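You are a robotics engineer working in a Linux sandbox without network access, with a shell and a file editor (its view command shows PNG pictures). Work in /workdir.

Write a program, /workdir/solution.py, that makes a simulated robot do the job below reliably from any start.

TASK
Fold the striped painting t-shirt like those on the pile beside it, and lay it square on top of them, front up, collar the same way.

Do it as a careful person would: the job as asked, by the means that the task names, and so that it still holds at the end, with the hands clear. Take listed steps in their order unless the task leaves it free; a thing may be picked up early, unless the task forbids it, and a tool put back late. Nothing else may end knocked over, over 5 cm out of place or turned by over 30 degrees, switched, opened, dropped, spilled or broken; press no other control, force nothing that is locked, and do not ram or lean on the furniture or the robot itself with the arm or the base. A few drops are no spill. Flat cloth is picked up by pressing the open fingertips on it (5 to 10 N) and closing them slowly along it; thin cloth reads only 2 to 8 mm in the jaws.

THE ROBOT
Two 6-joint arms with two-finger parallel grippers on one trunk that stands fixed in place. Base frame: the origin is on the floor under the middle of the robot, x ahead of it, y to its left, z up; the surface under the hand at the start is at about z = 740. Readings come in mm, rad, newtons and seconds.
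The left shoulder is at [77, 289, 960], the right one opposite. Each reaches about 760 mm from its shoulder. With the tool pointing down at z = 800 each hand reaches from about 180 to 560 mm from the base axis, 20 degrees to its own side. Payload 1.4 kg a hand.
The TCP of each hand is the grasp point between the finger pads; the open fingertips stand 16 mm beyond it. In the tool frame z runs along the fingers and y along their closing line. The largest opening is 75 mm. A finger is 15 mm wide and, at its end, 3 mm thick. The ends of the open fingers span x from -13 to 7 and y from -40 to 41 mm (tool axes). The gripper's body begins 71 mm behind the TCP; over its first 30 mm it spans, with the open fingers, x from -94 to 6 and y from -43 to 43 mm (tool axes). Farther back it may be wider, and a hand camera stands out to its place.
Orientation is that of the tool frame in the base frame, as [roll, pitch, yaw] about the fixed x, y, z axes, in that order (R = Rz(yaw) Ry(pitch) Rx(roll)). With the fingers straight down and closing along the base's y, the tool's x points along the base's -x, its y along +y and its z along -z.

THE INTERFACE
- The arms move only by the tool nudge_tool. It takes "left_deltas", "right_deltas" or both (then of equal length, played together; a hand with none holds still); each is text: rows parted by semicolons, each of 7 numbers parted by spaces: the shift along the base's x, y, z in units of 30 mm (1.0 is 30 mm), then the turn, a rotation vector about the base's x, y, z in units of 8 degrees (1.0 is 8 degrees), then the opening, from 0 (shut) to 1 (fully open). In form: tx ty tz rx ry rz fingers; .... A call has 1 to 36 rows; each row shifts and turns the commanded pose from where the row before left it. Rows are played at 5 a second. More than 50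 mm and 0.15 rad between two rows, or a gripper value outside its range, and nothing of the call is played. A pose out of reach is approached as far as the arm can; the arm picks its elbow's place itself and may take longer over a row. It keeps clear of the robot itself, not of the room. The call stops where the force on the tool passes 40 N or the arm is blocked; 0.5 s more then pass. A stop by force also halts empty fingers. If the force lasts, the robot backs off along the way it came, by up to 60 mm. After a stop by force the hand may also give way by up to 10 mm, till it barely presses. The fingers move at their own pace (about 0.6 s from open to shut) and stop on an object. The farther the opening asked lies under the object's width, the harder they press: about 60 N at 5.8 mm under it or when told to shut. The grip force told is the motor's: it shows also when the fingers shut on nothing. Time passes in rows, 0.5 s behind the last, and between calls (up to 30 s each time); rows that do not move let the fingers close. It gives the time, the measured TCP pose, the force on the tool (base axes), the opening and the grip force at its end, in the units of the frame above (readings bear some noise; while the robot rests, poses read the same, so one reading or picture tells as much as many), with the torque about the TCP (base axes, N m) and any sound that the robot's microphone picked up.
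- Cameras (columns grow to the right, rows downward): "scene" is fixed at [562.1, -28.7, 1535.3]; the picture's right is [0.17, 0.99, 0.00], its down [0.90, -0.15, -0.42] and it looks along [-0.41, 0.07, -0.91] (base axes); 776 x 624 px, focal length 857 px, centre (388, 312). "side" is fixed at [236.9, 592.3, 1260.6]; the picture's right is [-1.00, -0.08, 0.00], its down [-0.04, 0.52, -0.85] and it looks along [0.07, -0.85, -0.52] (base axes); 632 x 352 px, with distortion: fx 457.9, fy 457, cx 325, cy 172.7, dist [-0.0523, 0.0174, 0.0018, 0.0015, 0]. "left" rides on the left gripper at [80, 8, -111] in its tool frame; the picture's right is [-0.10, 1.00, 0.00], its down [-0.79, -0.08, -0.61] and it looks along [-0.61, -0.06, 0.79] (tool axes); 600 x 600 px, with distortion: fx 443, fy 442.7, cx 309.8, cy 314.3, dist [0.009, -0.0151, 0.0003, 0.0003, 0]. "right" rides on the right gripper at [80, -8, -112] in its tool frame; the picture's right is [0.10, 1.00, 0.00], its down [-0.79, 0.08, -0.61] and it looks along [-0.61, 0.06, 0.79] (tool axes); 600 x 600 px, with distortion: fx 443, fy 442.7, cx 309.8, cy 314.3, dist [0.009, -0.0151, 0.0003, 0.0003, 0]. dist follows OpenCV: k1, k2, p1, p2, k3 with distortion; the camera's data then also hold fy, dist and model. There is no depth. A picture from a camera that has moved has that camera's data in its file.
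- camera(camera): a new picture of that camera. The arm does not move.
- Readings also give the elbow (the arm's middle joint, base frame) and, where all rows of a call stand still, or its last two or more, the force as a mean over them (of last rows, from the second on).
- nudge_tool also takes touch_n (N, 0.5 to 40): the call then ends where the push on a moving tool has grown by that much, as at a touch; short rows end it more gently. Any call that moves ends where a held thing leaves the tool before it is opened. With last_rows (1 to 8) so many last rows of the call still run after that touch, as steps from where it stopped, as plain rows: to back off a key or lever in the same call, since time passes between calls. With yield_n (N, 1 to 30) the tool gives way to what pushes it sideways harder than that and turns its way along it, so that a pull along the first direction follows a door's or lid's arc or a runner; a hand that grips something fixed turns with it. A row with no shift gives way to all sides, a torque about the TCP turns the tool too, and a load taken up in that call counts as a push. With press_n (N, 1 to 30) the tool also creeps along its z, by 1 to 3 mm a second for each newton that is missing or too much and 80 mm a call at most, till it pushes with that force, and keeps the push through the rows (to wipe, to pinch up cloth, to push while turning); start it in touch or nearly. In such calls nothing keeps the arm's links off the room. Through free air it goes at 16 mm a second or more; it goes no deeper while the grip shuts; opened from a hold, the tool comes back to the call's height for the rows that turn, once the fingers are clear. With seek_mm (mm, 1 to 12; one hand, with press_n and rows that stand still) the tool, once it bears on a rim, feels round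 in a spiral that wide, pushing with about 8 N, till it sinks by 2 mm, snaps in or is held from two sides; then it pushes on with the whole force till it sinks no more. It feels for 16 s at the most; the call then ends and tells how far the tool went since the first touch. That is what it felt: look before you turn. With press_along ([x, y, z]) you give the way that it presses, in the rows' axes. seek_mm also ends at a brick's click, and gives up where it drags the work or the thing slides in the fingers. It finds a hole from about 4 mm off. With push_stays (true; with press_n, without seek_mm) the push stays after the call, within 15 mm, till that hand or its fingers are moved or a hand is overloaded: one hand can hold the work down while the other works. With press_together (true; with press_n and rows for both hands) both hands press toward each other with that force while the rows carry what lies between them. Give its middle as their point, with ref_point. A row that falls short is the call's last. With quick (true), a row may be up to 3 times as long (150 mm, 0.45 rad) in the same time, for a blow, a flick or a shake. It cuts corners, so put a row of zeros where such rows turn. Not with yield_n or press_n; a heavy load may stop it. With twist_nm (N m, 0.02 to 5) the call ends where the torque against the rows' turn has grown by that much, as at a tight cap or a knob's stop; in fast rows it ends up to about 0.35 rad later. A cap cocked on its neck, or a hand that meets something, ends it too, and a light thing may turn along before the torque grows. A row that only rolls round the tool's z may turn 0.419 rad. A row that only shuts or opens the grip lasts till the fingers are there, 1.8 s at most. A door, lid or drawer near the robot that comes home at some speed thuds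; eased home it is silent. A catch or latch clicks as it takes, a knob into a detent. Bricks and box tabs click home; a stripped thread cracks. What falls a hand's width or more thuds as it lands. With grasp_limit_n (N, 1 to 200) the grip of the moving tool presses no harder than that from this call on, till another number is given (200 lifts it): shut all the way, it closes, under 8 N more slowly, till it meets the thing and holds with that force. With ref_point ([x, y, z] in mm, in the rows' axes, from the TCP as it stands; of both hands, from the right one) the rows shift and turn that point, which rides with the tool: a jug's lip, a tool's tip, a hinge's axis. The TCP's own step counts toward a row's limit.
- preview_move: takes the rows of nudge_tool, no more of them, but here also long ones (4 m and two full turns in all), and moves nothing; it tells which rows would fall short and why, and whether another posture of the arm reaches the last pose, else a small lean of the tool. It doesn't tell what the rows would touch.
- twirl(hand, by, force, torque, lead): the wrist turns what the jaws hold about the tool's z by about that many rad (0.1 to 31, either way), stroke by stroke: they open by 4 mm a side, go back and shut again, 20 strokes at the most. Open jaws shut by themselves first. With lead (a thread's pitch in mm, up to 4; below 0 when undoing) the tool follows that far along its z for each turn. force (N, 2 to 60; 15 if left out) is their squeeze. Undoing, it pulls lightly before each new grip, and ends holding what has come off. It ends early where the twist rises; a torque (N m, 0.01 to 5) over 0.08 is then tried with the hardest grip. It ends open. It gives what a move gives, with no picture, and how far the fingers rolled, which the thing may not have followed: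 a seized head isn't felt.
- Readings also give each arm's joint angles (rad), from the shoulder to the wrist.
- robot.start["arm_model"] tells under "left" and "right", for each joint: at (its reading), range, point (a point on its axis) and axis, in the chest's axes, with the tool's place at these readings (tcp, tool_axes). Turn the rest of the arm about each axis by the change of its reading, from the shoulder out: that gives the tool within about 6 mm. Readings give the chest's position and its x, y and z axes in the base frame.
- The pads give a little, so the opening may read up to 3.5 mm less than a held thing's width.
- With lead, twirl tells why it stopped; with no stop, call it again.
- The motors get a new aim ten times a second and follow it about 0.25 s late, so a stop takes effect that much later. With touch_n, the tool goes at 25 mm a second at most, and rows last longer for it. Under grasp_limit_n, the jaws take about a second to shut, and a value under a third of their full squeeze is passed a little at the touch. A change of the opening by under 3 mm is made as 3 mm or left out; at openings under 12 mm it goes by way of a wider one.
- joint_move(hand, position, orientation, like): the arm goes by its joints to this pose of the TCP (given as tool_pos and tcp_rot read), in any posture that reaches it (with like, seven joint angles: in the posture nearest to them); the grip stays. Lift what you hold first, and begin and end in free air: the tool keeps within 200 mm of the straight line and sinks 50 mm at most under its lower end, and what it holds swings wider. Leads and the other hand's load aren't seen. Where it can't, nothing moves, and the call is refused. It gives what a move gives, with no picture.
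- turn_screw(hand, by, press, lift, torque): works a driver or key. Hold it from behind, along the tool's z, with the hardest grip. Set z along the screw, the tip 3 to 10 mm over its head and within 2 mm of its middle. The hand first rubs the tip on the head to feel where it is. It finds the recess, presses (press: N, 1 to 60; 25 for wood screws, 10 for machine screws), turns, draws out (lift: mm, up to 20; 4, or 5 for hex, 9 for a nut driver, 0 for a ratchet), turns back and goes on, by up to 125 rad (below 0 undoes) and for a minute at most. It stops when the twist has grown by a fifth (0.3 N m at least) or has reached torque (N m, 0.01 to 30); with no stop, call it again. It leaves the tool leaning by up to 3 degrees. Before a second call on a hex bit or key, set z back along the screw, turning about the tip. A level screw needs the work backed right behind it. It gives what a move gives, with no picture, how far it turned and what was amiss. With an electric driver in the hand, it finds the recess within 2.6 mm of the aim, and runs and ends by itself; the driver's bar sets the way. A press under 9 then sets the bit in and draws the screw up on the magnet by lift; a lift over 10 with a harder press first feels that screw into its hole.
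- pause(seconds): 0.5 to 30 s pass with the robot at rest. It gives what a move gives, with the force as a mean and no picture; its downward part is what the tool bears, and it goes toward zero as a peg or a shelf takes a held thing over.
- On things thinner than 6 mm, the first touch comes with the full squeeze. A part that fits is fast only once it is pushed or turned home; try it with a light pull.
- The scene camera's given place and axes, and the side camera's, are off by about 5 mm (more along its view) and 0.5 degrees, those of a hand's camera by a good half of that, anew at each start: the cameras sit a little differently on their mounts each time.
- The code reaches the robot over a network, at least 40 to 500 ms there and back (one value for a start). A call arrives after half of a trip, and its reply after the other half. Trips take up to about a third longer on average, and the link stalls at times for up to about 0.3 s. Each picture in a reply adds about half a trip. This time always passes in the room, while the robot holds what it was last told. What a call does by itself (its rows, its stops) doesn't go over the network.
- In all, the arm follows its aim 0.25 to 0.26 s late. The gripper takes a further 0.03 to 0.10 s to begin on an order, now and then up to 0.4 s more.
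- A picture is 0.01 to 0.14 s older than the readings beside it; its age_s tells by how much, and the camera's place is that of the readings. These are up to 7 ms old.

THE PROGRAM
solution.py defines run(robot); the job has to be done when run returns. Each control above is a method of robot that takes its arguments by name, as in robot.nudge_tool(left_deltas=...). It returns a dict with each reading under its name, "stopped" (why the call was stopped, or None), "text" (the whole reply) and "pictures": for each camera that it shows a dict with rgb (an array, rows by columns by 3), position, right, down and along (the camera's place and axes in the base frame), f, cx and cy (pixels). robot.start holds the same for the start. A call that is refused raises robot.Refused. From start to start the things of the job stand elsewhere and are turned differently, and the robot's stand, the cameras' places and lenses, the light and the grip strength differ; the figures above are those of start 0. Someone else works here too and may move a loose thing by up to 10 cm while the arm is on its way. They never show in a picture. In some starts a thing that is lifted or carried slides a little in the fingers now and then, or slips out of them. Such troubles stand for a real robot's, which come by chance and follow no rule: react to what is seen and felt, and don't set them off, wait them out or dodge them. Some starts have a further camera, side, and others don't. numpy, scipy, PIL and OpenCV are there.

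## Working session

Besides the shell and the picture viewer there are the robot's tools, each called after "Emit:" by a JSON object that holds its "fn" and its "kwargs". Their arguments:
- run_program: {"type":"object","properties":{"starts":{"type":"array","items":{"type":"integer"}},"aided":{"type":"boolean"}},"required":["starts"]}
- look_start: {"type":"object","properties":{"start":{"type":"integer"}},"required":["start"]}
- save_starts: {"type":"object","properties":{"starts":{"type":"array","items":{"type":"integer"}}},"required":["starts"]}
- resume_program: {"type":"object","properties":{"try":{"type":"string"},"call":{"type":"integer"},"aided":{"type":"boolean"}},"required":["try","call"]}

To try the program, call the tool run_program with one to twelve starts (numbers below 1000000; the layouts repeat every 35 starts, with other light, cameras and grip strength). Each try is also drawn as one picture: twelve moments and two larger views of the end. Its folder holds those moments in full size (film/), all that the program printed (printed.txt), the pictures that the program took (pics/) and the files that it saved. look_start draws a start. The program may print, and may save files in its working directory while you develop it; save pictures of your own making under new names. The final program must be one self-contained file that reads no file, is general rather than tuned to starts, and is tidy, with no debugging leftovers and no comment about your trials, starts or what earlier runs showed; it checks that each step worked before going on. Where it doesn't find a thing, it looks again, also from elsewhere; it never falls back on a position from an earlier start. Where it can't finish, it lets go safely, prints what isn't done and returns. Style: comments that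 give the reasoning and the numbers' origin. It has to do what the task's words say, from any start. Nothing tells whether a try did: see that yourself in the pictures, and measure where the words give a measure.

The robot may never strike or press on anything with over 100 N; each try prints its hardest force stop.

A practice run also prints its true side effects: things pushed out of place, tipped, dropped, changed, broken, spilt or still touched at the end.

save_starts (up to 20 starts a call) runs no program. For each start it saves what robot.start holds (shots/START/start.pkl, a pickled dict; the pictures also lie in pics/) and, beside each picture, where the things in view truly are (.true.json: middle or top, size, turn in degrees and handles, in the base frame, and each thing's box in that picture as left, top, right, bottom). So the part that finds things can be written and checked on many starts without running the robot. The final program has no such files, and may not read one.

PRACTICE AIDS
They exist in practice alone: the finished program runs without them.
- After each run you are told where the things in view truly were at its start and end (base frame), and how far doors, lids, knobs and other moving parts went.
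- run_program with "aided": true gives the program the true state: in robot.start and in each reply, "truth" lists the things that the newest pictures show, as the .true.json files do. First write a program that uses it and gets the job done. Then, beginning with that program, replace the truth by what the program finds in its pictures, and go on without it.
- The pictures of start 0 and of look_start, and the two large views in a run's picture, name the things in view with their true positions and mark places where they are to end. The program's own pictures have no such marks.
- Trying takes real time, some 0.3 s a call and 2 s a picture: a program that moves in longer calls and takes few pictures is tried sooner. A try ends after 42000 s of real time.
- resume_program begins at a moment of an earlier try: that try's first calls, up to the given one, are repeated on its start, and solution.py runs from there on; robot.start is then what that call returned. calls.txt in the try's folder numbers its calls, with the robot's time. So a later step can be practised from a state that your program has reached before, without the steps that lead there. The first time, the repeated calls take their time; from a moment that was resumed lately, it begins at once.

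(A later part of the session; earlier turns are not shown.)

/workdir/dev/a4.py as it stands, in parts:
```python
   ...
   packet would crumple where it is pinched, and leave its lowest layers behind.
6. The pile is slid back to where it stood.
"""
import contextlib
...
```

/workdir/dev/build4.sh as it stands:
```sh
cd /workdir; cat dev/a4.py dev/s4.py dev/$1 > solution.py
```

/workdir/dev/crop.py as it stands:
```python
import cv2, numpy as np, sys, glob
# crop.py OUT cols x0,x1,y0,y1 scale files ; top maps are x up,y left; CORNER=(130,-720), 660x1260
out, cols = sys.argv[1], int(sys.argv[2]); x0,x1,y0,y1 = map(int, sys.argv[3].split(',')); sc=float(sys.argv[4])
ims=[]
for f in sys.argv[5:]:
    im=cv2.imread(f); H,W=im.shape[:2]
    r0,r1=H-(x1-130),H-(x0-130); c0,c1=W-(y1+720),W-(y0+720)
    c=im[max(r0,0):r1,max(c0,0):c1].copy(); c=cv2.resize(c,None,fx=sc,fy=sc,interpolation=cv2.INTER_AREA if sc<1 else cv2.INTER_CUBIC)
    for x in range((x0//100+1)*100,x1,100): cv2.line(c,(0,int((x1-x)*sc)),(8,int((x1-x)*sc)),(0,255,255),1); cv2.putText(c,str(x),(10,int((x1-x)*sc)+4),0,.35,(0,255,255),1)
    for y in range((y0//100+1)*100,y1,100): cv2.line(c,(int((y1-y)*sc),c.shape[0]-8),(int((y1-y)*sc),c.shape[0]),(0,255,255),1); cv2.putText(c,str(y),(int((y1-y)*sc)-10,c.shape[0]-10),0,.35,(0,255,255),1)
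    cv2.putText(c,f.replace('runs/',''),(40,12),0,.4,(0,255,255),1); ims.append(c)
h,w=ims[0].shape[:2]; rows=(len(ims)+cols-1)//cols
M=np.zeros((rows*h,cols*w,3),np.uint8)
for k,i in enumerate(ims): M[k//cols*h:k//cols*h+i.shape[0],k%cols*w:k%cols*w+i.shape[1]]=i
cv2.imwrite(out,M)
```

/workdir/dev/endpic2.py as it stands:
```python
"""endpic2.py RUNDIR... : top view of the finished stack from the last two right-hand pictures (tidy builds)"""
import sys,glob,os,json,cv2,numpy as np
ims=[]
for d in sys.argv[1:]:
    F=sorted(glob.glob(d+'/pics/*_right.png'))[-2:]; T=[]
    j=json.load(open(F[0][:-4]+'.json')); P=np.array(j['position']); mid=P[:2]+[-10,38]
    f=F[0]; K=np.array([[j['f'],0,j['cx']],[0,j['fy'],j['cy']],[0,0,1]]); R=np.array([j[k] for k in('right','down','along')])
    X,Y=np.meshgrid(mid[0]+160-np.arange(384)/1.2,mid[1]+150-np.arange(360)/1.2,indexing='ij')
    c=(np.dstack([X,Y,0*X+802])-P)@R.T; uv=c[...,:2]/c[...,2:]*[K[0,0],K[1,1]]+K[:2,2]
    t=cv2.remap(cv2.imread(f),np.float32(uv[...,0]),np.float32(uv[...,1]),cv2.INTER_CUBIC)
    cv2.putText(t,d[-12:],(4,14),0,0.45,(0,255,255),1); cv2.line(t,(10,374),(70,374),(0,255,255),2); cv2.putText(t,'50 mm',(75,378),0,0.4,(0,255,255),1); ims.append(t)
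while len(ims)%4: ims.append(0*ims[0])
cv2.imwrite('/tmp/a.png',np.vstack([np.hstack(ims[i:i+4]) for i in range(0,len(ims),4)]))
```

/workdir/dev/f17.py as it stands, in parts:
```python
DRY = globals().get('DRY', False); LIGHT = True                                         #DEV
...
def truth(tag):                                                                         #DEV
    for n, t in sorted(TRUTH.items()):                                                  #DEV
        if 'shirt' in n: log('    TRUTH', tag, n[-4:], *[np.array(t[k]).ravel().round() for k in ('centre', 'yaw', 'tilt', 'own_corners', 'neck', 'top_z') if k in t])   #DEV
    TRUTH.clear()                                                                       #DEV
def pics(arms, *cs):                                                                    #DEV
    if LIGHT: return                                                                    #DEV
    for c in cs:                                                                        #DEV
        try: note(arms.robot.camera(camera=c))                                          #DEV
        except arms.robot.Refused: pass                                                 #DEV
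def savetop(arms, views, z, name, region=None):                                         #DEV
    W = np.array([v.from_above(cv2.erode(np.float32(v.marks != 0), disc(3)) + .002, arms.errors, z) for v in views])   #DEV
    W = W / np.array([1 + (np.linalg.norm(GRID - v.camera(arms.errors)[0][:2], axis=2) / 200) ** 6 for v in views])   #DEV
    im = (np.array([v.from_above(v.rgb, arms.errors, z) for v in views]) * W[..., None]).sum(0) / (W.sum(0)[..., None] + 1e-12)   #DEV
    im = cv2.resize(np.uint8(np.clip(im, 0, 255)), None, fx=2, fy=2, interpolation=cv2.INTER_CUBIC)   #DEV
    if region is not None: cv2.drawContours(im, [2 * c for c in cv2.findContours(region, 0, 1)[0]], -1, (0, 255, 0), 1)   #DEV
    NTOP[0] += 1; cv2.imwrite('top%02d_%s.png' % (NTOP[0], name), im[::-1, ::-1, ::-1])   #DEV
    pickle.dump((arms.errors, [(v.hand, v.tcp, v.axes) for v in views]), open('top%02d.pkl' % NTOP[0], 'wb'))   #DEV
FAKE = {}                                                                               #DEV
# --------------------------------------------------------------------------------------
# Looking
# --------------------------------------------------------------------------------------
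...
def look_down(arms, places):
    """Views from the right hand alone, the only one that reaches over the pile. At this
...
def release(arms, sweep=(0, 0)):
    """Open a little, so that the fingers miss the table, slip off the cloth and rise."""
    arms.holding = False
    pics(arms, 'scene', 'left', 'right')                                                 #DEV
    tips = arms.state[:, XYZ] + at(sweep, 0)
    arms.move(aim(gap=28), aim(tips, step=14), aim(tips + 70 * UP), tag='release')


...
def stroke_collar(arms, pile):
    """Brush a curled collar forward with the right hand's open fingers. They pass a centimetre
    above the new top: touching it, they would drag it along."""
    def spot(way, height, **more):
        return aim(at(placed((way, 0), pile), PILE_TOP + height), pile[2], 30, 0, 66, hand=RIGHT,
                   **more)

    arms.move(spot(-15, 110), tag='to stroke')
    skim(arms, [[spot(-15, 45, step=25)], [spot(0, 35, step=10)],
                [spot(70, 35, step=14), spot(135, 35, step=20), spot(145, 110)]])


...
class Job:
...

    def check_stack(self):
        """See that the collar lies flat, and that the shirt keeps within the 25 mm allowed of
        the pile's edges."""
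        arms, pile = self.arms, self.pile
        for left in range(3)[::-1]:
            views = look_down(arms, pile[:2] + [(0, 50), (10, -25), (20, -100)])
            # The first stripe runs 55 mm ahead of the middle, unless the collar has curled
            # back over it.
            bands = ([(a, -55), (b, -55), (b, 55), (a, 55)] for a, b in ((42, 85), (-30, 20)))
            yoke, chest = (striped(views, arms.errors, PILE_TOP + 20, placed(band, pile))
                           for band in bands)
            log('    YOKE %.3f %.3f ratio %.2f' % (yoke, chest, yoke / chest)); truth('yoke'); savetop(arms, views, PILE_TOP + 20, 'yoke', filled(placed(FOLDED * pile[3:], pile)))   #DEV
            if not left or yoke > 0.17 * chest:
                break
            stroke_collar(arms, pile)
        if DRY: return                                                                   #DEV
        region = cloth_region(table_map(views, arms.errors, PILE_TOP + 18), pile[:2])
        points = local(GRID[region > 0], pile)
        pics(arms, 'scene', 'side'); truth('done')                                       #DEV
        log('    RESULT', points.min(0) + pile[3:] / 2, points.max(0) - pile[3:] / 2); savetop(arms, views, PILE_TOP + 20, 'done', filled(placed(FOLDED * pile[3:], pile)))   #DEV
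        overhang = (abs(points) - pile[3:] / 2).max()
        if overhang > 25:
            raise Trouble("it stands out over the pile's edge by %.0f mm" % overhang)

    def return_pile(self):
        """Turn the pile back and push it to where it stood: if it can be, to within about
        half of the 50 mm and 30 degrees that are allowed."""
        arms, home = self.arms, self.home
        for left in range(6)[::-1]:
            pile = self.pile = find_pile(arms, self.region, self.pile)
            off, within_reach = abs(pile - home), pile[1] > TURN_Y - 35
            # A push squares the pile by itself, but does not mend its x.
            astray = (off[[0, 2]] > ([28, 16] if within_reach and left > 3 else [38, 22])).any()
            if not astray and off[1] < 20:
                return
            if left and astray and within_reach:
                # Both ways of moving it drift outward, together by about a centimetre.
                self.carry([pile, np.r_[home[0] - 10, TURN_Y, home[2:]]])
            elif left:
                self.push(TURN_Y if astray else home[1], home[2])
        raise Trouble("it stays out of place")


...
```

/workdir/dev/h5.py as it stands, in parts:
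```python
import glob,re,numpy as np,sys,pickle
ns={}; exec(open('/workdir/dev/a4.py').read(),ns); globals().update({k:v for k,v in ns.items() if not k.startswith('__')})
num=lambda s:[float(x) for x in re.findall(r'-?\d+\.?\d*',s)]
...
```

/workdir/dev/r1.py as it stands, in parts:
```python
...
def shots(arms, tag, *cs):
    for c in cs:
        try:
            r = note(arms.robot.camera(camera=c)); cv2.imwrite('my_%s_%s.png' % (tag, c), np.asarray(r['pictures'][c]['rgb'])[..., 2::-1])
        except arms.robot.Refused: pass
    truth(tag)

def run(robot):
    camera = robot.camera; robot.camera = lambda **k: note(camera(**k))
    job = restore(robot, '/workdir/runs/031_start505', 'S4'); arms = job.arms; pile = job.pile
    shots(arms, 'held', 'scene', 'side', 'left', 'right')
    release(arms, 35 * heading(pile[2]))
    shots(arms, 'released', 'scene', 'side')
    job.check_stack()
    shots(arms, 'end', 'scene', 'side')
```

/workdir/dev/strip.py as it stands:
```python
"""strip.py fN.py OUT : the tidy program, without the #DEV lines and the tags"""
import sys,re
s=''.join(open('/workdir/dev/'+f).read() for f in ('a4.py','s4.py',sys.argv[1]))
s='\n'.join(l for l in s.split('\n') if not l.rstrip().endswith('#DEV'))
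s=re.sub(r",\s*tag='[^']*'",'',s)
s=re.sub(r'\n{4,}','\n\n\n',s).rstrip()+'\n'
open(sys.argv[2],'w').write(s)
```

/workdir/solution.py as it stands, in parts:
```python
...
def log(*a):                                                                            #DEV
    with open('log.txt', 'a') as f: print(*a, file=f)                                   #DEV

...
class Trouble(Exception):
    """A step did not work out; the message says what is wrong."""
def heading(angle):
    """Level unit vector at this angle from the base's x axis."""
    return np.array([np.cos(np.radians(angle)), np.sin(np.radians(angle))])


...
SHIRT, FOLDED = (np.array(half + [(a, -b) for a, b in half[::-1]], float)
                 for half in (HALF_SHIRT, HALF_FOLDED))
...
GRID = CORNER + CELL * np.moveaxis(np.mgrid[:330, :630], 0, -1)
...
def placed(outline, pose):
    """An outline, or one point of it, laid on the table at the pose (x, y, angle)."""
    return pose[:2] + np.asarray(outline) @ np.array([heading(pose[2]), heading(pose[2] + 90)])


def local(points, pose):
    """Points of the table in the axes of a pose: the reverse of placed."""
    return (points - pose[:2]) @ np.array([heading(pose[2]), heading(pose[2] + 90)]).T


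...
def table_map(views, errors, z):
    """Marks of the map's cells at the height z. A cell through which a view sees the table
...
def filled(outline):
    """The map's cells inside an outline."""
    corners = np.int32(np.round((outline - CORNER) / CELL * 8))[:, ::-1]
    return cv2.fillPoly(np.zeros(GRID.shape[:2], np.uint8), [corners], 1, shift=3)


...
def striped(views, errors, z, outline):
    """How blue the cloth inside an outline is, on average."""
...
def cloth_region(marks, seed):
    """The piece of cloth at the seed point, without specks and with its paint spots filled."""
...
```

```bash
cd /workdir; python3 - <<'EOF'
s=open('dev/f17.py').read()
a=s.index('    def check_stack(self):'); b=s.index('    def return_pile(self):')
s=s[:a]+'''    def check_stack(self):
        """Lay a curled collar flat, and see that the shirt keeps within the 25 mm allowed of
        the pile's edges."""
        arms, pile = self.arms, self.pile
        views, flat = see_collar(arms, pile)
        if not flat:
            stroke_collar(arms, pile)
            views, flat = see_collar(arms, pile)
        if not flat:
            print("In doubt: the collar is curled, or it lies a little far back.")
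        if DRY: return                                                                   #DEV
        region = cloth_region(table_map(views, arms.errors, PILE_TOP + 18), pile[:2])
        points = local(GRID[region > 0], pile)
        pics(arms, 'scene', 'side'); truth('done')                                       #DEV
        log('    RESULT', points.min(0) + pile[3:] / 2, points.max(0) - pile[3:] / 2); savetop(arms, views, PILE_TOP + 20, 'done', filled(placed(FOLDED * pile[3:], pile)))   #DEV
        overhang = (abs(points) - pile[3:] / 2).max()
        if overhang > 25:
            raise Trouble("it stands out over the pile's edge by %.0f mm" % overhang)

'''+s[b:]
s=s.replace('''# --------------------------------------------------------------------------------------
# Handling cloth''','''def see_collar(arms, pile):
    """Views of the finished stack, and whether its collar lies flat. The first stripe runs
    55 mm ahead of the middle, and a collar that has curled back hides it."""
    views = look_down(arms, pile[:2] + [(0, 50), (10, -25), (20, -100)])
    bands = ([(a, -55), (b, -55), (b, 55), (a, 55)] for a, b in ((42, 85), (-30, 20)))
    yoke, chest = (striped(views, arms.errors, PILE_TOP + 20, placed(band, pile)) for band in bands)
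    log('    YOKE %.3f %.3f ratio %.2f' % (yoke, chest, yoke / chest)); savetop(arms, views, PILE_TOP + 20, 'yoke', filled(placed(FOLDED * pile[3:], pile)))   #DEV
    return views, yoke > 0.1 * chest


# --------------------------------------------------------------------------------------
# Handling cloth''')
open('dev/f17.py','w').write(s)
s=open('dev/r1.py').read()
s=s[:s.index("    shots(arms, 'held'")]+'''    global PILE_TOP
    release(arms, 35 * heading(pile[2]))
    see_collar(arms, pile); truth('first'); top = PILE_TOP
    for lower in (-5, 0, 6, 11):
        PILE_TOP = top - lower; stroke_collar(arms, pile); PILE_TOP = top
        see_collar(arms, pile); truth('lower %d' % lower)
'''
open('dev/r2.py','w').write(s)
EOF
bash dev/build4.sh f17.py; cat dev/r2.py >> solution.py
```

```text
(no output)
```

Emit:
{"fn": "resume_program", "kwargs": {"try": "031_start505", "call": 111, "aided": true}}

```text
start 505: the program ran to its end; ended at 254 s after 54 calls; force stops 0; side effects: tee pile was pushed out of place; picture: runs/033_start505/film.png
truly, at the start (base frame, mm): striped t-shirt middle [466.0, 8.0, 742.0], its own corners (two of the hem, then the upper outer ends) [[189.0, 79.0, 742.0], [310.0, -231.0, 742.0], [664.0, -185.0, 743.0], [481.0, 285.0, 743.0]], the middle of its top edge [655.0, 82.0, 742.0], 100% lying open; folded striped t-shirt middle [330.0, -475.0, 771.0], turned -89.0 degrees; folded striped t-shirt middle [340.0, -471.0, 750.0], turned -91.0 degrees
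truly, at the end (base frame, mm): striped t-shirt middle [426.0, -166.0, 794.0], its own corners (two of the hem, then the upper outer ends) [[403.0, -66.0, 792.0], [473.0, -81.0, 791.0], [387.0, -140.0, 802.0], [405.0, -114.0, 789.0]], the middle of its top edge [454.0, -55.0, 785.0], 28% lying open; folded striped t-shirt middle [421.0, -179.0, 771.0], turned -12.0 degrees; folded striped t-shirt middle [430.0, -170.0, 750.0], turned -14.0 degrees
```

```bash
cd /workdir; d=$(ls -d runs/033*); grep -E 'hirt|YOKE|SKIM|leant|STOP' $d/log.txt | cut -c1-200; python3 dev/crop.py /tmp/b.png 3 270,590,-340,0 1.5 $d/top*yoke.png
```

```text
    YOKE -0.002 0.050 ratio -0.04
    TRUTH first hirt [ 426. -171.  795.] [ 404.  -66.  793.  474.  -82.  795.  387. -148.  811.  404. -114.  789.] [ 442. -149.  818.] [847.]
    SKIM want [ nan 832.] lift [0. 0.] tips [ 360.9  238.2  996.6  425.4 -193.4  833.7]
    SKIM want [ nan 822.] lift [ 0.  -1.7] tips [ 360.9  238.2  996.6  427.2 -180.2  822.2]
    SKIM want [ nan 897.] lift [ 0.  -1.9] tips [360.9 238.2 996.7 452.5 -39.6 891.3]
    YOKE 0.039 0.049 ratio 0.81
    TRUTH lower -5 hirt [ 426. -169.  794.] [ 403.  -66.  793.  473.  -82.  793.  387. -148.  811.  404. -114.  789.] [450. -58. 792.] [819.]
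    SKIM want [ nan 827.] lift [0. 0.] tips [ 359.6  238.6  997.7  424.2 -194.9  829.6]
    SKIM want [ nan 817.] lift [ 0.  -2.6] tips [ 359.6  238.7  997.7  427.  -180.   816.1]
    SKIM want [ nan 892.] lift [ 0.  -1.7] tips [359.6 238.5 997.8 452.6 -39.3 886.1]
    YOKE 0.039 0.049 ratio 0.81
    TRUTH lower 0 hirt [ 426. -169.  794.] [ 403.  -66.  793.  473.  -82.  793.  387. -147.  811.  404. -114.  789.] [451. -58. 792.] [819.]
    SKIM want [ nan 821.] lift [0. 0.] tips [ 360.5  238.1  998.7  420.7 -194.8  824. ]
    SKIM want [ nan 811.] lift [ 0. -3.] tips [ 360.5  238.1  998.7  424.7 -180.6  809.7]
    SKIM want [ nan 886.] lift [ 0.  -1.7] tips [360.5 238.1 998.7 452.2 -41.1 879.6]
    YOKE 0.037 0.048 ratio 0.78
    TRUTH lower 6 hirt [ 426. -168.  794.] [ 403.  -66.  793.  473.  -82.  793.  387. -145.  807.  404. -114.  789.] [451. -57. 788.] [819.]
    SKIM want [ nan 816.] lift [0. 0.] tips [ 360.6  238.3  998.9  425.2 -195.6  818.3]
    SKIM want [ nan 806.] lift [ 0.  -2.3] tips [ 360.6  238.2  998.9  426.4 -181.   804.1]
    SKIM want [ nan 881.] lift [ 0.  -0.4] tips [360.6 238.3 999.1 452.3 -40.5 875.4]
    YOKE 0.041 0.053 ratio 0.77
    TRUTH lower 11 hirt [ 426. -166.  794.] [ 403.  -66.  792.  473.  -81.  791.  387. -140.  802.  405. -114.  789.] [454. -55. 785.] [823.]
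```

View /tmp/b.png

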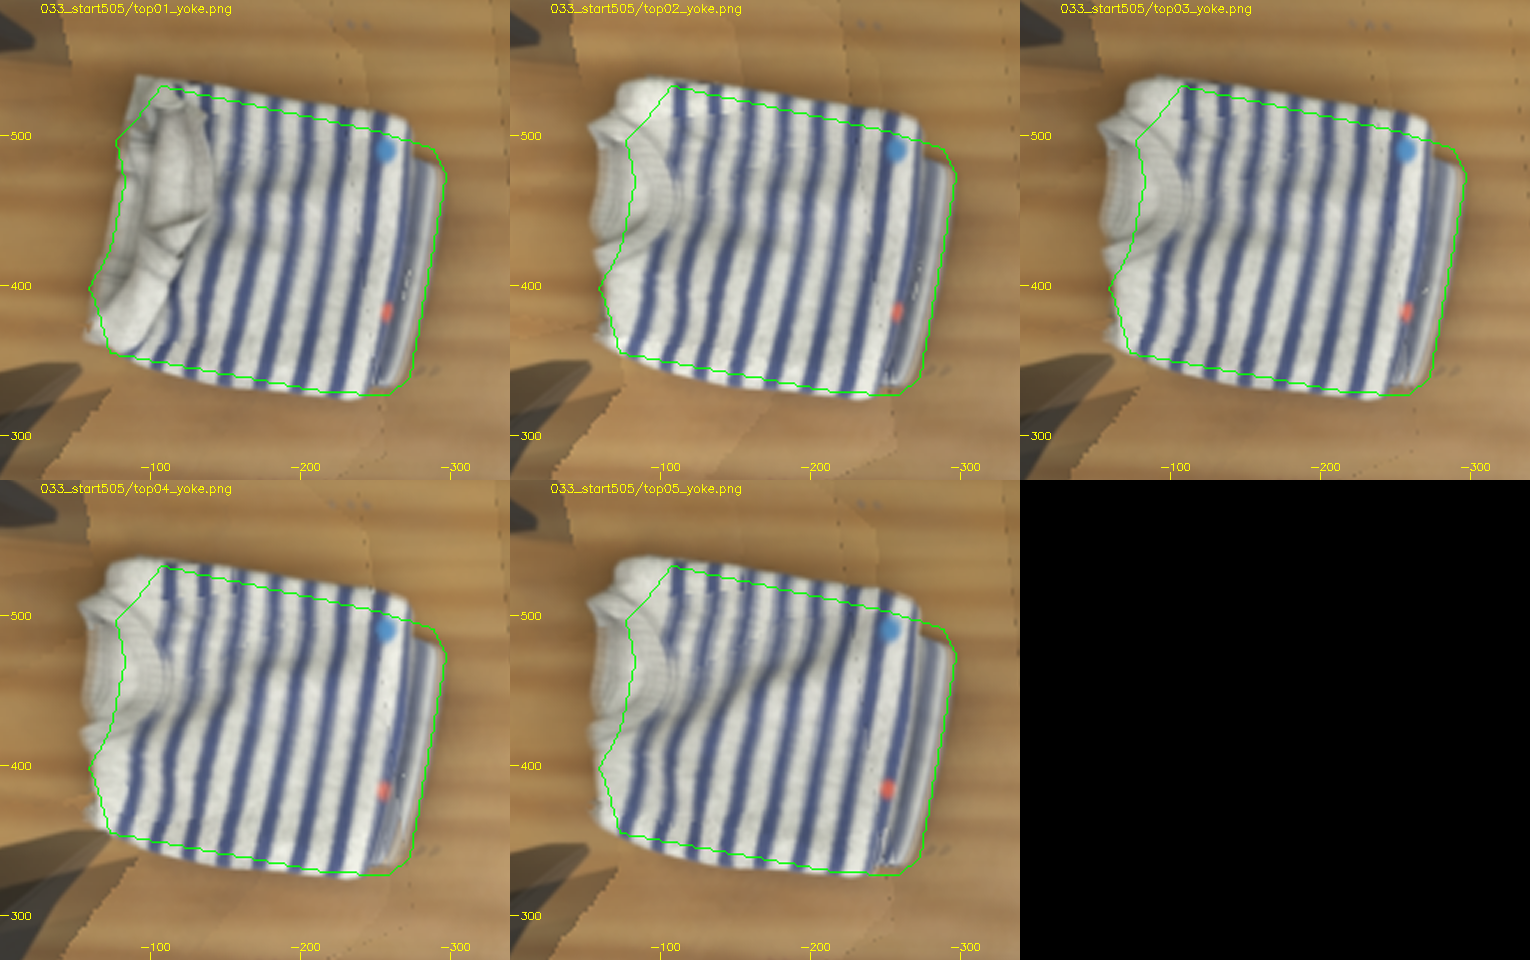

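```bash
cd /workdir; python3 - <<'EOF'
s=open('dev/a4.py').read()
s=s.replace('''6. The pile is slid back to where it stood.
''','''6. A collar that has curled is stroked flat, and the pile is slid back to where it stood.
''')
open('dev/a4.py','w').write(s)
s=open('dev/f17.py').read()
s=s.replace('''    """Brush a curled collar forward with the right hand's open fingers. They pass a centimetre
    above the new top: touching it, they would drag it along."""''','''    """Brush a curled collar forward with the right hand's open fingers, pitched for their tips
    to lead. They pass a centimetre above the new top, so as not to drag it along."""''')
open('dev/f17.py','w').write(s)
EOF
python3 dev/strip.py f17.py solution.py; wc -l solution.py; awk 'length>100{print FILENAME": "FNR}' solution.py; grep -nE 'DEV|DRY|log\(|FAKE|truth|pics\(|savetop|open\(|pickle|tag' solution.py; python3 -m pyflakes solution.py 2>&1 | head; python3 - <<'EOF'
import ast,re
src=open('/workdir/solution.py').read(); t=ast.parse(src)
names=set()
for n in ast.walk(t):
    if isinstance(n,(ast.FunctionDef,ast.ClassDef)): names.add(n.name)
    if isinstance(n,ast.Name) and isinstance(n.ctx,ast.Store): names.add(n.id)
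    if isinstance(n,ast.arg): names.add(n.arg)
    if isinstance(n,ast.Attribute) and isinstance(n.ctx,ast.Store): names.add(n.attr)
print([n for n in names if len(re.findall(r'\b'+n+r'\b',src))<2])
for f in ast.walk(t):
    if isinstance(f,ast.FunctionDef):
        st={n.id for n in ast.walk(f) if isinstance(n,ast.Name) and isinstance(n.ctx,ast.Store)}|{a.arg for a in f.args.args}
        ld={n.id for n in ast.walk(f) if isinstance(n,ast.Name) and isinstance(n.ctx,ast.Load)}
        if st-ld-{'_','self'}: print(f.name,st-ld)
EOF
sed -n '/^# Looking/,/^def slide_shirt/p' solution.py
```

```text
1224 solution.py
764:    stages = ((spots, TABLE + 36, 0), (spots, TABLE, force), (spots + shift, TABLE, force))
765:    states = np.array([aim(at(xy, z), *angles, gap, -push * UP)[0] for xy, z, push in stages])
python3.13: No module named pyflakes
[]
# Looking
# --------------------------------------------------------------------------------------

def pair(middle, z, angle, span):
    """Places for both hands, the left one on the side that the angle points to."""
    return at(middle + np.outer([0.5, -0.5], span * heading(angle)), z)


def snap(arms, hands=(LEFT, RIGHT)):
    """A new view from each of these hands."""
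    pictures = [arms.robot.camera(camera=HANDS[k])["pictures"][HANDS[k]] for k in hands]
    return [View(k, picture, *arms.measured(), arms.widths()[k])
            for k, picture in zip(hands, pictures)]


def look(arms, middle, angle, span, gaps):
    """Views from both sides of a place, from 260 mm up, where the two cameras together
    cover a whole shirt. The fingers hide a part of each, and another part with another gap."""
    tips, views = pair(middle, TABLE + 260, angle + 90, span), []
    for gap in gaps:
        arms.move(aim(tips, np.add([-90, 90], angle), 0, 0, gap, 0))
        views += snap(arms)
    return views


def look_down(arms, places):
    """Views from the right hand alone, the only one that reaches over the pile. At this
    height it does not reach beyond x = 400."""
    arms.move(aim([360, 240, 1000], -45, 0, 0, hand=LEFT))
    views = []
    for x, y in places:
        arms.move(aim([min(x, 400), y, 1045], 90, -20, 0, OPEN, hand=RIGHT))
        views += snap(arms, [RIGHT])
    return views


def find_shirt(arms):
    """The flat shirt's pose, and the views that show it. Its outline also calibrates the
    hands, so it is seen in postures like those of the work: each hand once far out."""
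    for middle in ([410, 30], [410, 130], [380, -80]):
        views = look(arms, middle, 0, 410, [OPEN])
        pose = search(table_map(views, arms.errors, TABLE + 2), SHIRT, range(-180, 180, 6))
        arms.move(aim([[540, 210, 880], [350, 60, 900]], [-45, 30], [15, 20], 0))
        views += snap(arms)
        arms.move(aim([[400, 190, 950], [400, -130, 950]], [-20, 20], 0, 0),
                  aim([[390, 10, 900], [520, -130, 880]], [-45, 45], [25, 15], 0))
        views += snap(arms)
        # The second fit starts near the answer, and so is not led off by other edges.
        pose, errors = fit_shirt(views, *fit_shirt(views, pose, arms.errors))
        seen, alike = agreement(table_map(views, errors, TABLE + 2), filled(placed(SHIRT, pose)))
        if seen > 0.5 and alike > 0.88:
            arms.errors = errors
            return pose, views
    raise Trouble("no shirt lies flat on the table")


def find_pile(arms, shirt, expected=None):
    """The pile as (x, y, angle of its collar, length, width). Shirt is the region of the map
    to leave out, or None once it lies on the pile. The pile is looked for where it is
    expected, then ever farther round."""
    tours = [[(370, -300), (370, -470)], [(300, -570), (400, -390), (400, -180)]]
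    z, size = PILE_RIM, np.array([228.0, 188.0])      # half the shirt's length, by 188
    if expected is not None:
        tours.insert(0, expected[:2] + [(20, 0), (20, -70)])
        size = expected[3:]
    if shirt is None:
        # With the new shirt on top the outline is widest higher up, and looks a little larger.
        z, size, shirt = PILE_TOP, size + [8, 20], np.zeros(GRID.shape[:2], np.uint8)
    views = []
    for tour in tours:
        views += look_down(arms, tour)
        marks = table_map(views, arms.errors, z) * (1 - cv2.dilate(shirt, disc(9)))
        pose = search(marks, FOLDED * size, range(0, 180, 6))
        # The outline is nearly the same all four ways round, but the collar's end is plain.
        ways = pose[2] + np.arange(4) * 90
        end = [(68, -55), (90, -55), (90, 55), (68, 55)]
        blue = np.array([striped(views, arms.errors, z, placed(end, np.r_[pose[:2], way]))
                         for way in ways])
        way = (ways[(blue - np.roll(blue, 2)).argmin()] + 180) % 360 - 180
        pose = search(marks, FOLDED * size, way + np.arange(-12, 13, 4))
        pile = fit_pile(views, arms.errors, np.r_[pose, size], z)
        seen, alike = agreement(marks, filled(placed(FOLDED * pile[3:], pile)))
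        if seen > 0.55 and alike > 0.75:
            return pile if expected is None else np.r_[pile[:3], expected[3:]]
    raise Trouble("the pile is not to be seen on the right")


def survey(arms, frame, pile):
    """The shape of the partly folded shirt, which was laid down at the frame."""
    for shift in ([0, 0], [-30, -70], [-30, 70]):
        views = look(arms, placed((-135, 145), frame) + shift, frame[2], 470, [0, OPEN])
        marks = table_map(views, arms.errors, TABLE + 7)
        marks[filled(placed(FOLDED * (pile[3:] + 24), pile)) > 0] = -1
        region = cloth_region(marks, placed((-70, 170), frame))
        seen, _ = agreement(marks, region)
        # Even as a strip it covers more than 400 by 150 mm, and it keeps its length of 445.
        if seen > 0.9 and region.sum() * CELL ** 2 > 400 * 150:
            shape = Shape(region, frame[2])
            if abs(np.ptp(shape.ends) - 445) < 45:
                return shape
    raise Trouble("the shirt does not lie as it should")


def hem_swing(arms, pile, expected):
    """How much nearer the far corner of the dragged strip's hem lies than expected (in the
    pile's axes). Only the right hand sees it, past the cloth that it holds. Unless bare table
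    shows beside the corner, the corner is hidden, and no swing is told."""
    views = snap(arms, [RIGHT])
    marks = table_map(views, arms.errors, TABLE + 7)
    region = cloth_region(marks, placed(expected + [-40, 45], pile))
    along, across = local(GRID[region > 0], pile).T
    end = along[abs(across + 45) < 30].max(initial=0)
    far = across[abs(along - end + 35) < 15].min(initial=0)
    beside = marks[filled(placed([(end - back, far - out) for back, out in
                                  ((20, 5), (50, 5), (50, 15), (20, 15))], pile)) > 0]
    seen = abs(end - expected[0]) < 50 and beside.sum() < -0.7 * beside.size
    return far - expected[1] if seen else 0


def see_collar(arms, pile):
    """Views of the finished stack, and whether its collar lies flat. The first stripe runs
    55 mm ahead of the middle, and a collar that has curled back hides it."""
    views = look_down(arms, pile[:2] + [(0, 50), (10, -25), (20, -100)])
    bands = ([(a, -55), (b, -55), (b, 55), (a, 55)] for a, b in ((42, 85), (-30, 20)))
    yoke, chest = (striped(views, arms.errors, PILE_TOP + 20, placed(band, pile)) for band in bands)
    return views, yoke > 0.1 * chest


# --------------------------------------------------------------------------------------
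# Handling cloth
# --------------------------------------------------------------------------------------

def pinch(arms, spots, angles, gap, force, via, check, shift=0, least=1.5):
    """Both hands press on the cloth at the spots and close, moving by the shift as they do.
    Check gets the views from just above and returns the spots, corrected; so does this. A
    grip thinner than least has too few layers, and is tried again, wider and harder."""
    shift = shift + np.zeros((2, 2))
    stages = ((spots, TABLE + 36, 0), (spots, TABLE, force), (spots + shift, TABLE, force))
    states = np.array([aim(at(xy, z), *angles, gap, -push * UP)[0] for xy, z, push in stages])
    angles = arms.ease(states, tied=False)[1, :, ANGLES]
    # A pitched finger stands on an edge of its end, and a pressing arm draws in by 5 mm.
    lean = np.sin(np.radians(angles[:, 1]))
    z = TABLE + 1 + np.maximum(7 * lean, -16 * lean)
    lead = (5 - 14 * np.maximum(lean, 0))[:, None] * unit(spots - BASES[:, :2])
    arms.move(via, aim(at(spots + lead, z + 36), *angles.T, gap))
    spots = check(snap(arms))
    hands, ends = np.array([LEFT, RIGHT]), spots + shift
    for more in (0, 2, 4):
        xy, low = (spots + lead)[hands], z[hands]
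        again = [aim(at(xy, low + 2), push=0, hand=hands, rows=2),
                 aim(at(xy, low + 12), gap=gap + 3 * more, hand=hands, rows=3)] if more else []
        # The push is asked for only after a slow touch: a fast one peaks at over 40 N.
        arms.move(*again, aim(at(xy, low + 12), *angles[hands].T, hand=hands),
                  aim(at(xy, low), push=-UP, hand=hands, rows=3),
                  aim(push=-(force + more) * UP, hand=hands, rows=4), aim(),
                  aim(at((ends + lead)[hands], low), gap=0, hand=hands, rows=6), aim())
        # Friction may have held a hand back from where it was to close.
        ends = ends + 1.3 * np.clip(spots + shift - arms.pose()[0][:, :2], -15, 15)
        hands = np.flatnonzero(arms.widths() < least)
        if not len(hands):
            break
    if arms.widths().min() < 1:
        raise Trouble("the fingers got no hold of the shirt")
    arms.holding = True
    return spots


def pinch_edge(arms, shape, near, inward, angles, force, via, depth=12, extra=0, least=1.5):
    """A grip on the very edge, which leaves no curl: one finger stands on the table outside
    it and sweeps it against the other, which stays on the cloth. For that the hand goes
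    inward by nearly half its gap, and by the extra that it lags. Returns the grips."""
    gap, sweep = 44, 18
    inward = inward + np.zeros((2, 2))
    spots = np.array([shape.edge(*line) for line in zip(near, inward)]) + depth * inward

    def check(views):
        if agreement(table_map(views, arms.errors, TABLE + 5), shape.region)[1] < 0.75:
            raise Trouble("the shirt has been moved")
        return spots

    shift = (sweep + np.reshape(extra, (-1, 1))) * inward
    return pinch(arms, spots, angles, gap, force, via, check, shift, least) + sweep * inward


def release(arms, sweep=(0, 0)):
    """Open a little, so that the fingers miss the table, slip off the cloth and rise."""
    arms.holding = False
    tips = arms.state[:, XYZ] + at(sweep, 0)
    arms.move(aim(gap=28), aim(tips, step=14), aim(tips + 70 * UP))


def let_go(arms):
    """From anywhere: set down what is held, open, and rise clear of the things. Whatever
    stops one of these moves, the others are still tried."""
    tips = arms.state[:, XYZ] + 8 * UP
    if arms.holding:
        tips[:, 2] = np.minimum(tips[:, 2], PILE_TOP + 40)
    arms.holding = False
    lifted = at(tips, np.maximum(tips[:, 2], PILE_TOP + 100))
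    for goal in (aim(tips, push=0, step=25, rows=2), aim(gap=40, rows=2), aim(lifted, step=25)):
        with contextlib.suppress(Trouble, arms.robot.Refused):
            arms.move(goal)


def slide_shirt(arms, pose, shift, inner):
```

```bash
cd /workdir; cp solution.py dev/final_v2.py
```

```text
(no output)
```

Emit:
{"fn": "run_program", "kwargs": {"starts": [327,328,329,330,331,332,333,334,335,336,337,338]}}

```text
start 327: the program ran to its end; ended at 240 s after 157 calls; force stops 0; side effects: none; picture: runs/034_start327/film.png
truly, at the start (base frame, mm): striped t-shirt middle [462.0, 99.0, 742.0], its own corners (two of the hem, then the upper outer ends) [[251.0, 291.0, 742.0], [213.0, -40.0, 742.0], [548.0, -164.0, 743.0], [605.0, 337.0, 743.0]], the middle of its top edge [664.0, 76.0, 742.0], 100% lying open; folded striped t-shirt middle [330.0, -375.0, 771.0], turned -89.0 degrees; folded striped t-shirt middle [340.0, -371.0, 750.0], turned -91.0 degrees
truly, at the end (base frame, mm): striped t-shirt middle [327.0, -372.0, 794.0], its own corners (two of the hem, then the upper outer ends) [[423.0, -346.0, 792.0], [423.0, -395.0, 790.0], [374.0, -336.0, 800.0], [361.0, -358.0, 796.0]], the middle of its top edge [433.0, -376.0, 788.0], 28% lying open; folded striped t-shirt middle [341.0, -372.0, 771.0], turned -91.0 degrees; folded striped t-shirt middle [354.0, -376.0, 750.0], turned -91.0 degrees

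start 328: the program ran to its end; ended at 246 s after 160 calls; force stops 0; side effects: none; picture: runs/034_start328/film.png
truly, at the start (base frame, mm): striped t-shirt middle [474.0, 16.0, 742.0], its own corners (two of the hem, then the upper outer ends) [[211.0, 127.0, 742.0], [285.0, -197.0, 742.0], [642.0, -204.0, 743.0], [530.0, 288.0, 743.0]], the middle of its top edge [672.0, 61.0, 742.0], 100% lying open; folded striped t-shirt middle [330.0, -425.0, 771.0], turned -89.0 degrees; folded striped t-shirt middle [340.0, -421.0, 750.0], turned -91.0 degrees
truly, at the end (base frame, mm): striped t-shirt middle [325.0, -429.0, 794.0], its own corners (two of the hem, then the upper outer ends) [[415.0, -379.0, 793.0], [412.0, -449.0, 789.0], [336.0, -403.0, 807.0], [379.0, -418.0, 791.0]], the middle of its top edge [430.0, -421.0, 783.0], 30% lying open; folded striped t-shirt middle [330.0, -429.0, 771.0], turned -91.0 degrees; folded striped t-shirt middle [341.0, -430.0, 750.0], turned -90.0 degrees

start 329: the program ran to its end; ended at 221 s after 155 calls; force stops 0; side effects: none; picture: runs/034_start329/film.png
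truly, at the start (base frame, mm): striped t-shirt middle [487.0, 74.0, 742.0], its own corners (two of the hem, then the upper outer ends) [[284.0, 275.0, 742.0], [232.0, -54.0, 742.0], [561.0, -193.0, 743.0], [638.0, 305.0, 741.0]], the middle of its top edge [687.0, 42.0, 742.0], 100% lying open; folded striped t-shirt middle [380.0, -375.0, 771.0], turned -89.0 degrees; folded striped t-shirt middle [390.0, -371.0, 750.0], turned -91.0 degrees
truly, at the end (base frame, mm): striped t-shirt middle [378.0, -374.0, 794.0], its own corners (two of the hem, then the upper outer ends) [[466.0, -349.0, 792.0], [467.0, -393.0, 789.0], [399.0, -319.0, 797.0], [426.0, -351.0, 790.0]], the middle of its top edge [492.0, -377.0, 783.0], 27% lying open; folded striped t-shirt middle [390.0, -373.0, 771.0], turned -90.0 degrees; folded striped t-shirt middle [402.0, -377.0, 750.0], turned -91.0 degrees

start 330: the program ran to its end; ended at 262 s after 162 calls; force stops 0; side effects: none; picture: runs/034_start330/film.png
truly, at the start (base frame, mm): striped t-shirt middle [466.0, 8.0, 742.0], its own corners (two of the hem, then the upper outer ends) [[189.0, 79.0, 742.0], [310.0, -231.0, 742.0], [664.0, -185.0, 743.0], [481.0, 285.0, 743.0]], the middle of its top edge [655.0, 82.0, 742.0], 100% lying open; folded striped t-shirt middle [330.0, -475.0, 771.0], turned -89.0 degrees; folded striped t-shirt middle [340.0, -471.0, 750.0], turned -91.0 degrees
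truly, at the end (base frame, mm): striped t-shirt middle [339.0, -472.0, 794.0], its own corners (two of the hem, then the upper outer ends) [[436.0, -431.0, 791.0], [438.0, -485.0, 793.0], [366.0, -430.0, 798.0], [366.0, -468.0, 786.0]], the middle of its top edge [444.0, -479.0, 794.0], 28% lying open; folded striped t-shirt middle [340.0, -476.0, 771.0], turned -88.0 degrees; folded striped t-shirt middle [355.0, -479.0, 750.0], turned -91.0 degrees

start 331: the program ran to its end; ended at 207 s after 143 calls; force stops 0; side effects: none; picture: runs/034_start331/film.png
truly, at the start (base frame, mm): striped t-shirt middle [441.0, 10.0, 742.0], its own corners (two of the hem, then the upper outer ends) [[240.0, 213.0, 742.0], [185.0, -116.0, 742.0], [512.0, -258.0, 743.0], [596.0, 240.0, 743.0]], the middle of its top edge [641.0, -24.0, 742.0], 100% lying open; folded striped t-shirt middle [330.0, -475.0, 771.0], turned -89.0 degrees; folded striped t-shirt middle [340.0, -471.0, 750.0], turned -91.0 degrees
truly, at the end (base frame, mm): striped t-shirt middle [322.0, -481.0, 793.0], its own corners (two of the hem, then the upper outer ends) [[413.0, -465.0, 790.0], [413.0, -503.0, 788.0], [346.0, -456.0, 791.0], [345.0, -410.0, 790.0]], the middle of its top edge [435.0, -483.0, 786.0], 29% lying open; folded striped t-shirt middle [338.0, -480.0, 771.0], turned -91.0 degrees; folded striped t-shirt middle [348.0, -482.0, 750.0], turned -92.0 degrees

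start 332: the program ran to its end; ended at 252 s after 173 calls; force stops 0; side effects: none; picture: runs/034_start332/film.png
truly, at the start (base frame, mm): striped t-shirt middle [438.0, 120.0, 742.0], its own corners (two of the hem, then the upper outer ends) [[170.0, 219.0, 742.0], [259.0, -102.0, 742.0], [616.0, -93.0, 743.0], [481.0, 394.0, 743.0]], the middle of its top edge [633.0, 174.0, 742.0], 100% lying open; folded striped t-shirt middle [330.0, -325.0, 771.0], turned -89.0 degrees; folded striped t-shirt middle [340.0, -321.0, 750.0], turned -91.0 degrees
truly, at the end (base frame, mm): striped t-shirt middle [342.0, -328.0, 794.0], its own corners (two of the hem, then the upper outer ends) [[429.0, -307.0, 793.0], [429.0, -356.0, 792.0], [384.0, -280.0, 799.0], [365.0, -322.0, 787.0]], the middle of its top edge [451.0, -324.0, 783.0], 29% lying open; folded striped t-shirt middle [340.0, -320.0, 771.0], turned -92.0 degrees; folded striped t-shirt middle [357.0, -325.0, 750.0], turned -92.0 degrees

start 333: the program ran to its end; ended at 234 s after 146 calls; force stops 0; side effects: none; picture: runs/034_start333/film.png
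truly, at the start (base frame, mm): striped t-shirt middle [493.0, -70.0, 742.0], its own corners (two of the hem, then the upper outer ends) [[330.0, 164.0, 742.0], [219.0, -150.0, 742.0], [517.0, -346.0, 743.0], [685.0, 130.0, 743.0]], the middle of its top edge [684.0, -137.0, 742.0], 100% lying open; folded striped t-shirt middle [380.0, -525.0, 771.0], turned -89.0 degrees; folded striped t-shirt middle [390.0, -521.0, 750.0], turned -91.0 degrees
truly, at the end (base frame, mm): striped t-shirt middle [391.0, -517.0, 795.0], its own corners (two of the hem, then the upper outer ends) [[480.0, -490.0, 793.0], [472.0, -516.0, 787.0], [435.0, -474.0, 796.0], [437.0, -523.0, 788.0]], the middle of its top edge [500.0, -517.0, 787.0], 27% lying open; folded striped t-shirt middle [388.0, -520.0, 771.0], turned -90.0 degrees; folded striped t-shirt middle [400.0, -524.0, 750.0], turned -91.0 degrees

start 334: the program ran to its end; ended at 265 s after 142 calls; force stops 0; side effects: none; picture: runs/034_start334/film.png
truly, at the start (base frame, mm): striped t-shirt middle [485.0, -28.0, 742.0], its own corners (two of the hem, then the upper outer ends) [[293.0, 182.0, 742.0], [224.0, -143.0, 742.0], [545.0, -299.0, 743.0], [649.0, 195.0, 743.0]], the middle of its top edge [684.0, -70.0, 742.0], 100% lying open; folded striped t-shirt middle [380.0, -475.0, 771.0], turned -89.0 degrees; folded striped t-shirt middle [390.0, -471.0, 750.0], turned -91.0 degrees
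truly, at the end (base frame, mm): striped t-shirt middle [375.0, -474.0, 789.0], its own corners (two of the hem, then the upper outer ends) [[471.0, -447.0, 793.0], [469.0, -495.0, 792.0], [428.0, -439.0, 793.0], [391.0, -393.0, 785.0]], the middle of its top edge [483.0, -473.0, 790.0], 30% lying open; folded striped t-shirt middle [378.0, -480.0, 771.0], turned -88.0 degrees; folded striped t-shirt middle [394.0, -479.0, 750.0], turned -89.0 degrees

start 335: the program ran to its end; ended at 275 s after 178 calls; force stops 0; side effects: none; picture: runs/034_start335/film.png
truly, at the start (base frame, mm): striped t-shirt middle [459.0, 41.0, 742.0], its own corners (two of the hem, then the upper outer ends) [[191.0, 137.0, 742.0], [282.0, -183.0, 742.0], [638.0, -170.0, 743.0], [500.0, 315.0, 743.0]], the middle of its top edge [654.0, 97.0, 742.0], 100% lying open; folded striped t-shirt middle [330.0, -425.0, 771.0], turned -89.0 degrees; folded striped t-shirt middle [340.0, -421.0, 750.0], turned -91.0 degrees
truly, at the end (base frame, mm): striped t-shirt middle [332.0, -424.0, 794.0], its own corners (two of the hem, then the upper outer ends) [[415.0, -394.0, 792.0], [414.0, -445.0, 788.0], [366.0, -379.0, 805.0], [371.0, -410.0, 790.0]], the middle of its top edge [447.0, -427.0, 783.0], 29% lying open; folded striped t-shirt middle [339.0, -426.0, 771.0], turned -89.0 degrees; folded striped t-shirt middle [351.0, -429.0, 750.0], turned -91.0 degrees

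start 336: the program ran to its end; ended at 204 s after 144 calls; force stops 0; side effects: none; picture: runs/034_start336/film.png
truly, at the start (base frame, mm): striped t-shirt middle [411.0, 65.0, 742.0], its own corners (two of the hem, then the upper outer ends) [[172.0, 221.0, 742.0], [188.0, -112.0, 742.0], [538.0, -181.0, 743.0], [514.0, 323.0, 743.0]], the middle of its top edge [614.0, 75.0, 742.0], 100% lying open; folded striped t-shirt middle [330.0, -425.0, 771.0], turned -89.0 degrees; folded striped t-shirt middle [340.0, -421.0, 750.0], turned -91.0 degrees
truly, at the end (base frame, mm): striped t-shirt middle [327.0, -425.0, 794.0], its own corners (two of the hem, then the upper outer ends) [[415.0, -408.0, 791.0], [417.0, -441.0, 789.0], [371.0, -387.0, 800.0], [367.0, -421.0, 790.0]], the middle of its top edge [435.0, -429.0, 791.0], 29% lying open; folded striped t-shirt middle [334.0, -425.0, 771.0], turned -91.0 degrees; folded striped t-shirt middle [346.0, -427.0, 750.0], turned -90.0 degrees

start 337: the program ran to its end; ended at 404 s after 229 calls; force stops 0; side effects: none; picture: runs/034_start337/film.png
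truly, at the start (base frame, mm): striped t-shirt middle [418.0, 41.0, 742.0], its own corners (two of the hem, then the upper outer ends) [[203.0, 229.0, 742.0], [172.0, -103.0, 742.0], [509.0, -221.0, 743.0], [556.0, 282.0, 743.0]], the middle of its top edge [620.0, 22.0, 742.0], 100% lying open; folded striped t-shirt middle [330.0, -425.0, 771.0], turned -89.0 degrees; folded striped t-shirt middle [340.0, -421.0, 750.0], turned -91.0 degrees
truly, at the end (base frame, mm): striped t-shirt middle [353.0, -415.0, 794.0], its own corners (two of the hem, then the upper outer ends) [[434.0, -356.0, 792.0], [426.0, -409.0, 788.0], [393.0, -357.0, 797.0], [408.0, -380.0, 790.0]], the middle of its top edge [471.0, -423.0, 783.0], 29% lying open; folded striped t-shirt middle [360.0, -425.0, 771.0], turned -89.0 degrees; folded striped t-shirt middle [373.0, -425.0, 750.0], turned -91.0 degrees

start 338: the program ran to its end; ended at 231 s after 145 calls; force stops 0; side effects: none; picture: runs/034_start338/film.png
truly, at the start (base frame, mm): striped t-shirt middle [402.0, 40.0, 742.0], its own corners (two of the hem, then the upper outer ends) [[165.0, 199.0, 742.0], [176.0, -133.0, 742.0], [525.0, -208.0, 743.0], [509.0, 296.0, 743.0]], the middle of its top edge [605.0, 47.0, 742.0], 100% lying open; folded striped t-shirt middle [330.0, -425.0, 771.0], turned -89.0 degrees; folded striped t-shirt middle [340.0, -421.0, 750.0], turned -91.0 degrees
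truly, at the end (base frame, mm): striped t-shirt middle [325.0, -431.0, 795.0], its own corners (two of the hem, then the upper outer ends) [[408.0, -401.0, 793.0], [410.0, -440.0, 789.0], [307.0, -421.0, 786.0], [379.0, -385.0, 793.0]], the middle of its top edge [434.0, -429.0, 784.0], 28% lying open; folded striped t-shirt middle [338.0, -425.0, 771.0], turned -90.0 degrees; folded striped t-shirt middle [351.0, -429.0, 750.0], turned -91.0 degrees
```

```bash
cd /workdir; cmp solution.py dev/final_v2.py && echo same; for d in runs/034_*; do echo "$d: $(cat $d/printed.txt | tr '\n' ' ' | cut -c1-300)"; done; python3 dev/endpic2.py runs/034_*
```

```text
same
runs/034_start327: 
runs/034_start328: 
runs/034_start329: 
runs/034_start330: 
runs/034_start331: 
runs/034_start332: 
runs/034_start333: 
runs/034_start334: 
runs/034_start335: 
runs/034_start336: 
runs/034_start337: 
runs/034_start338: 
```

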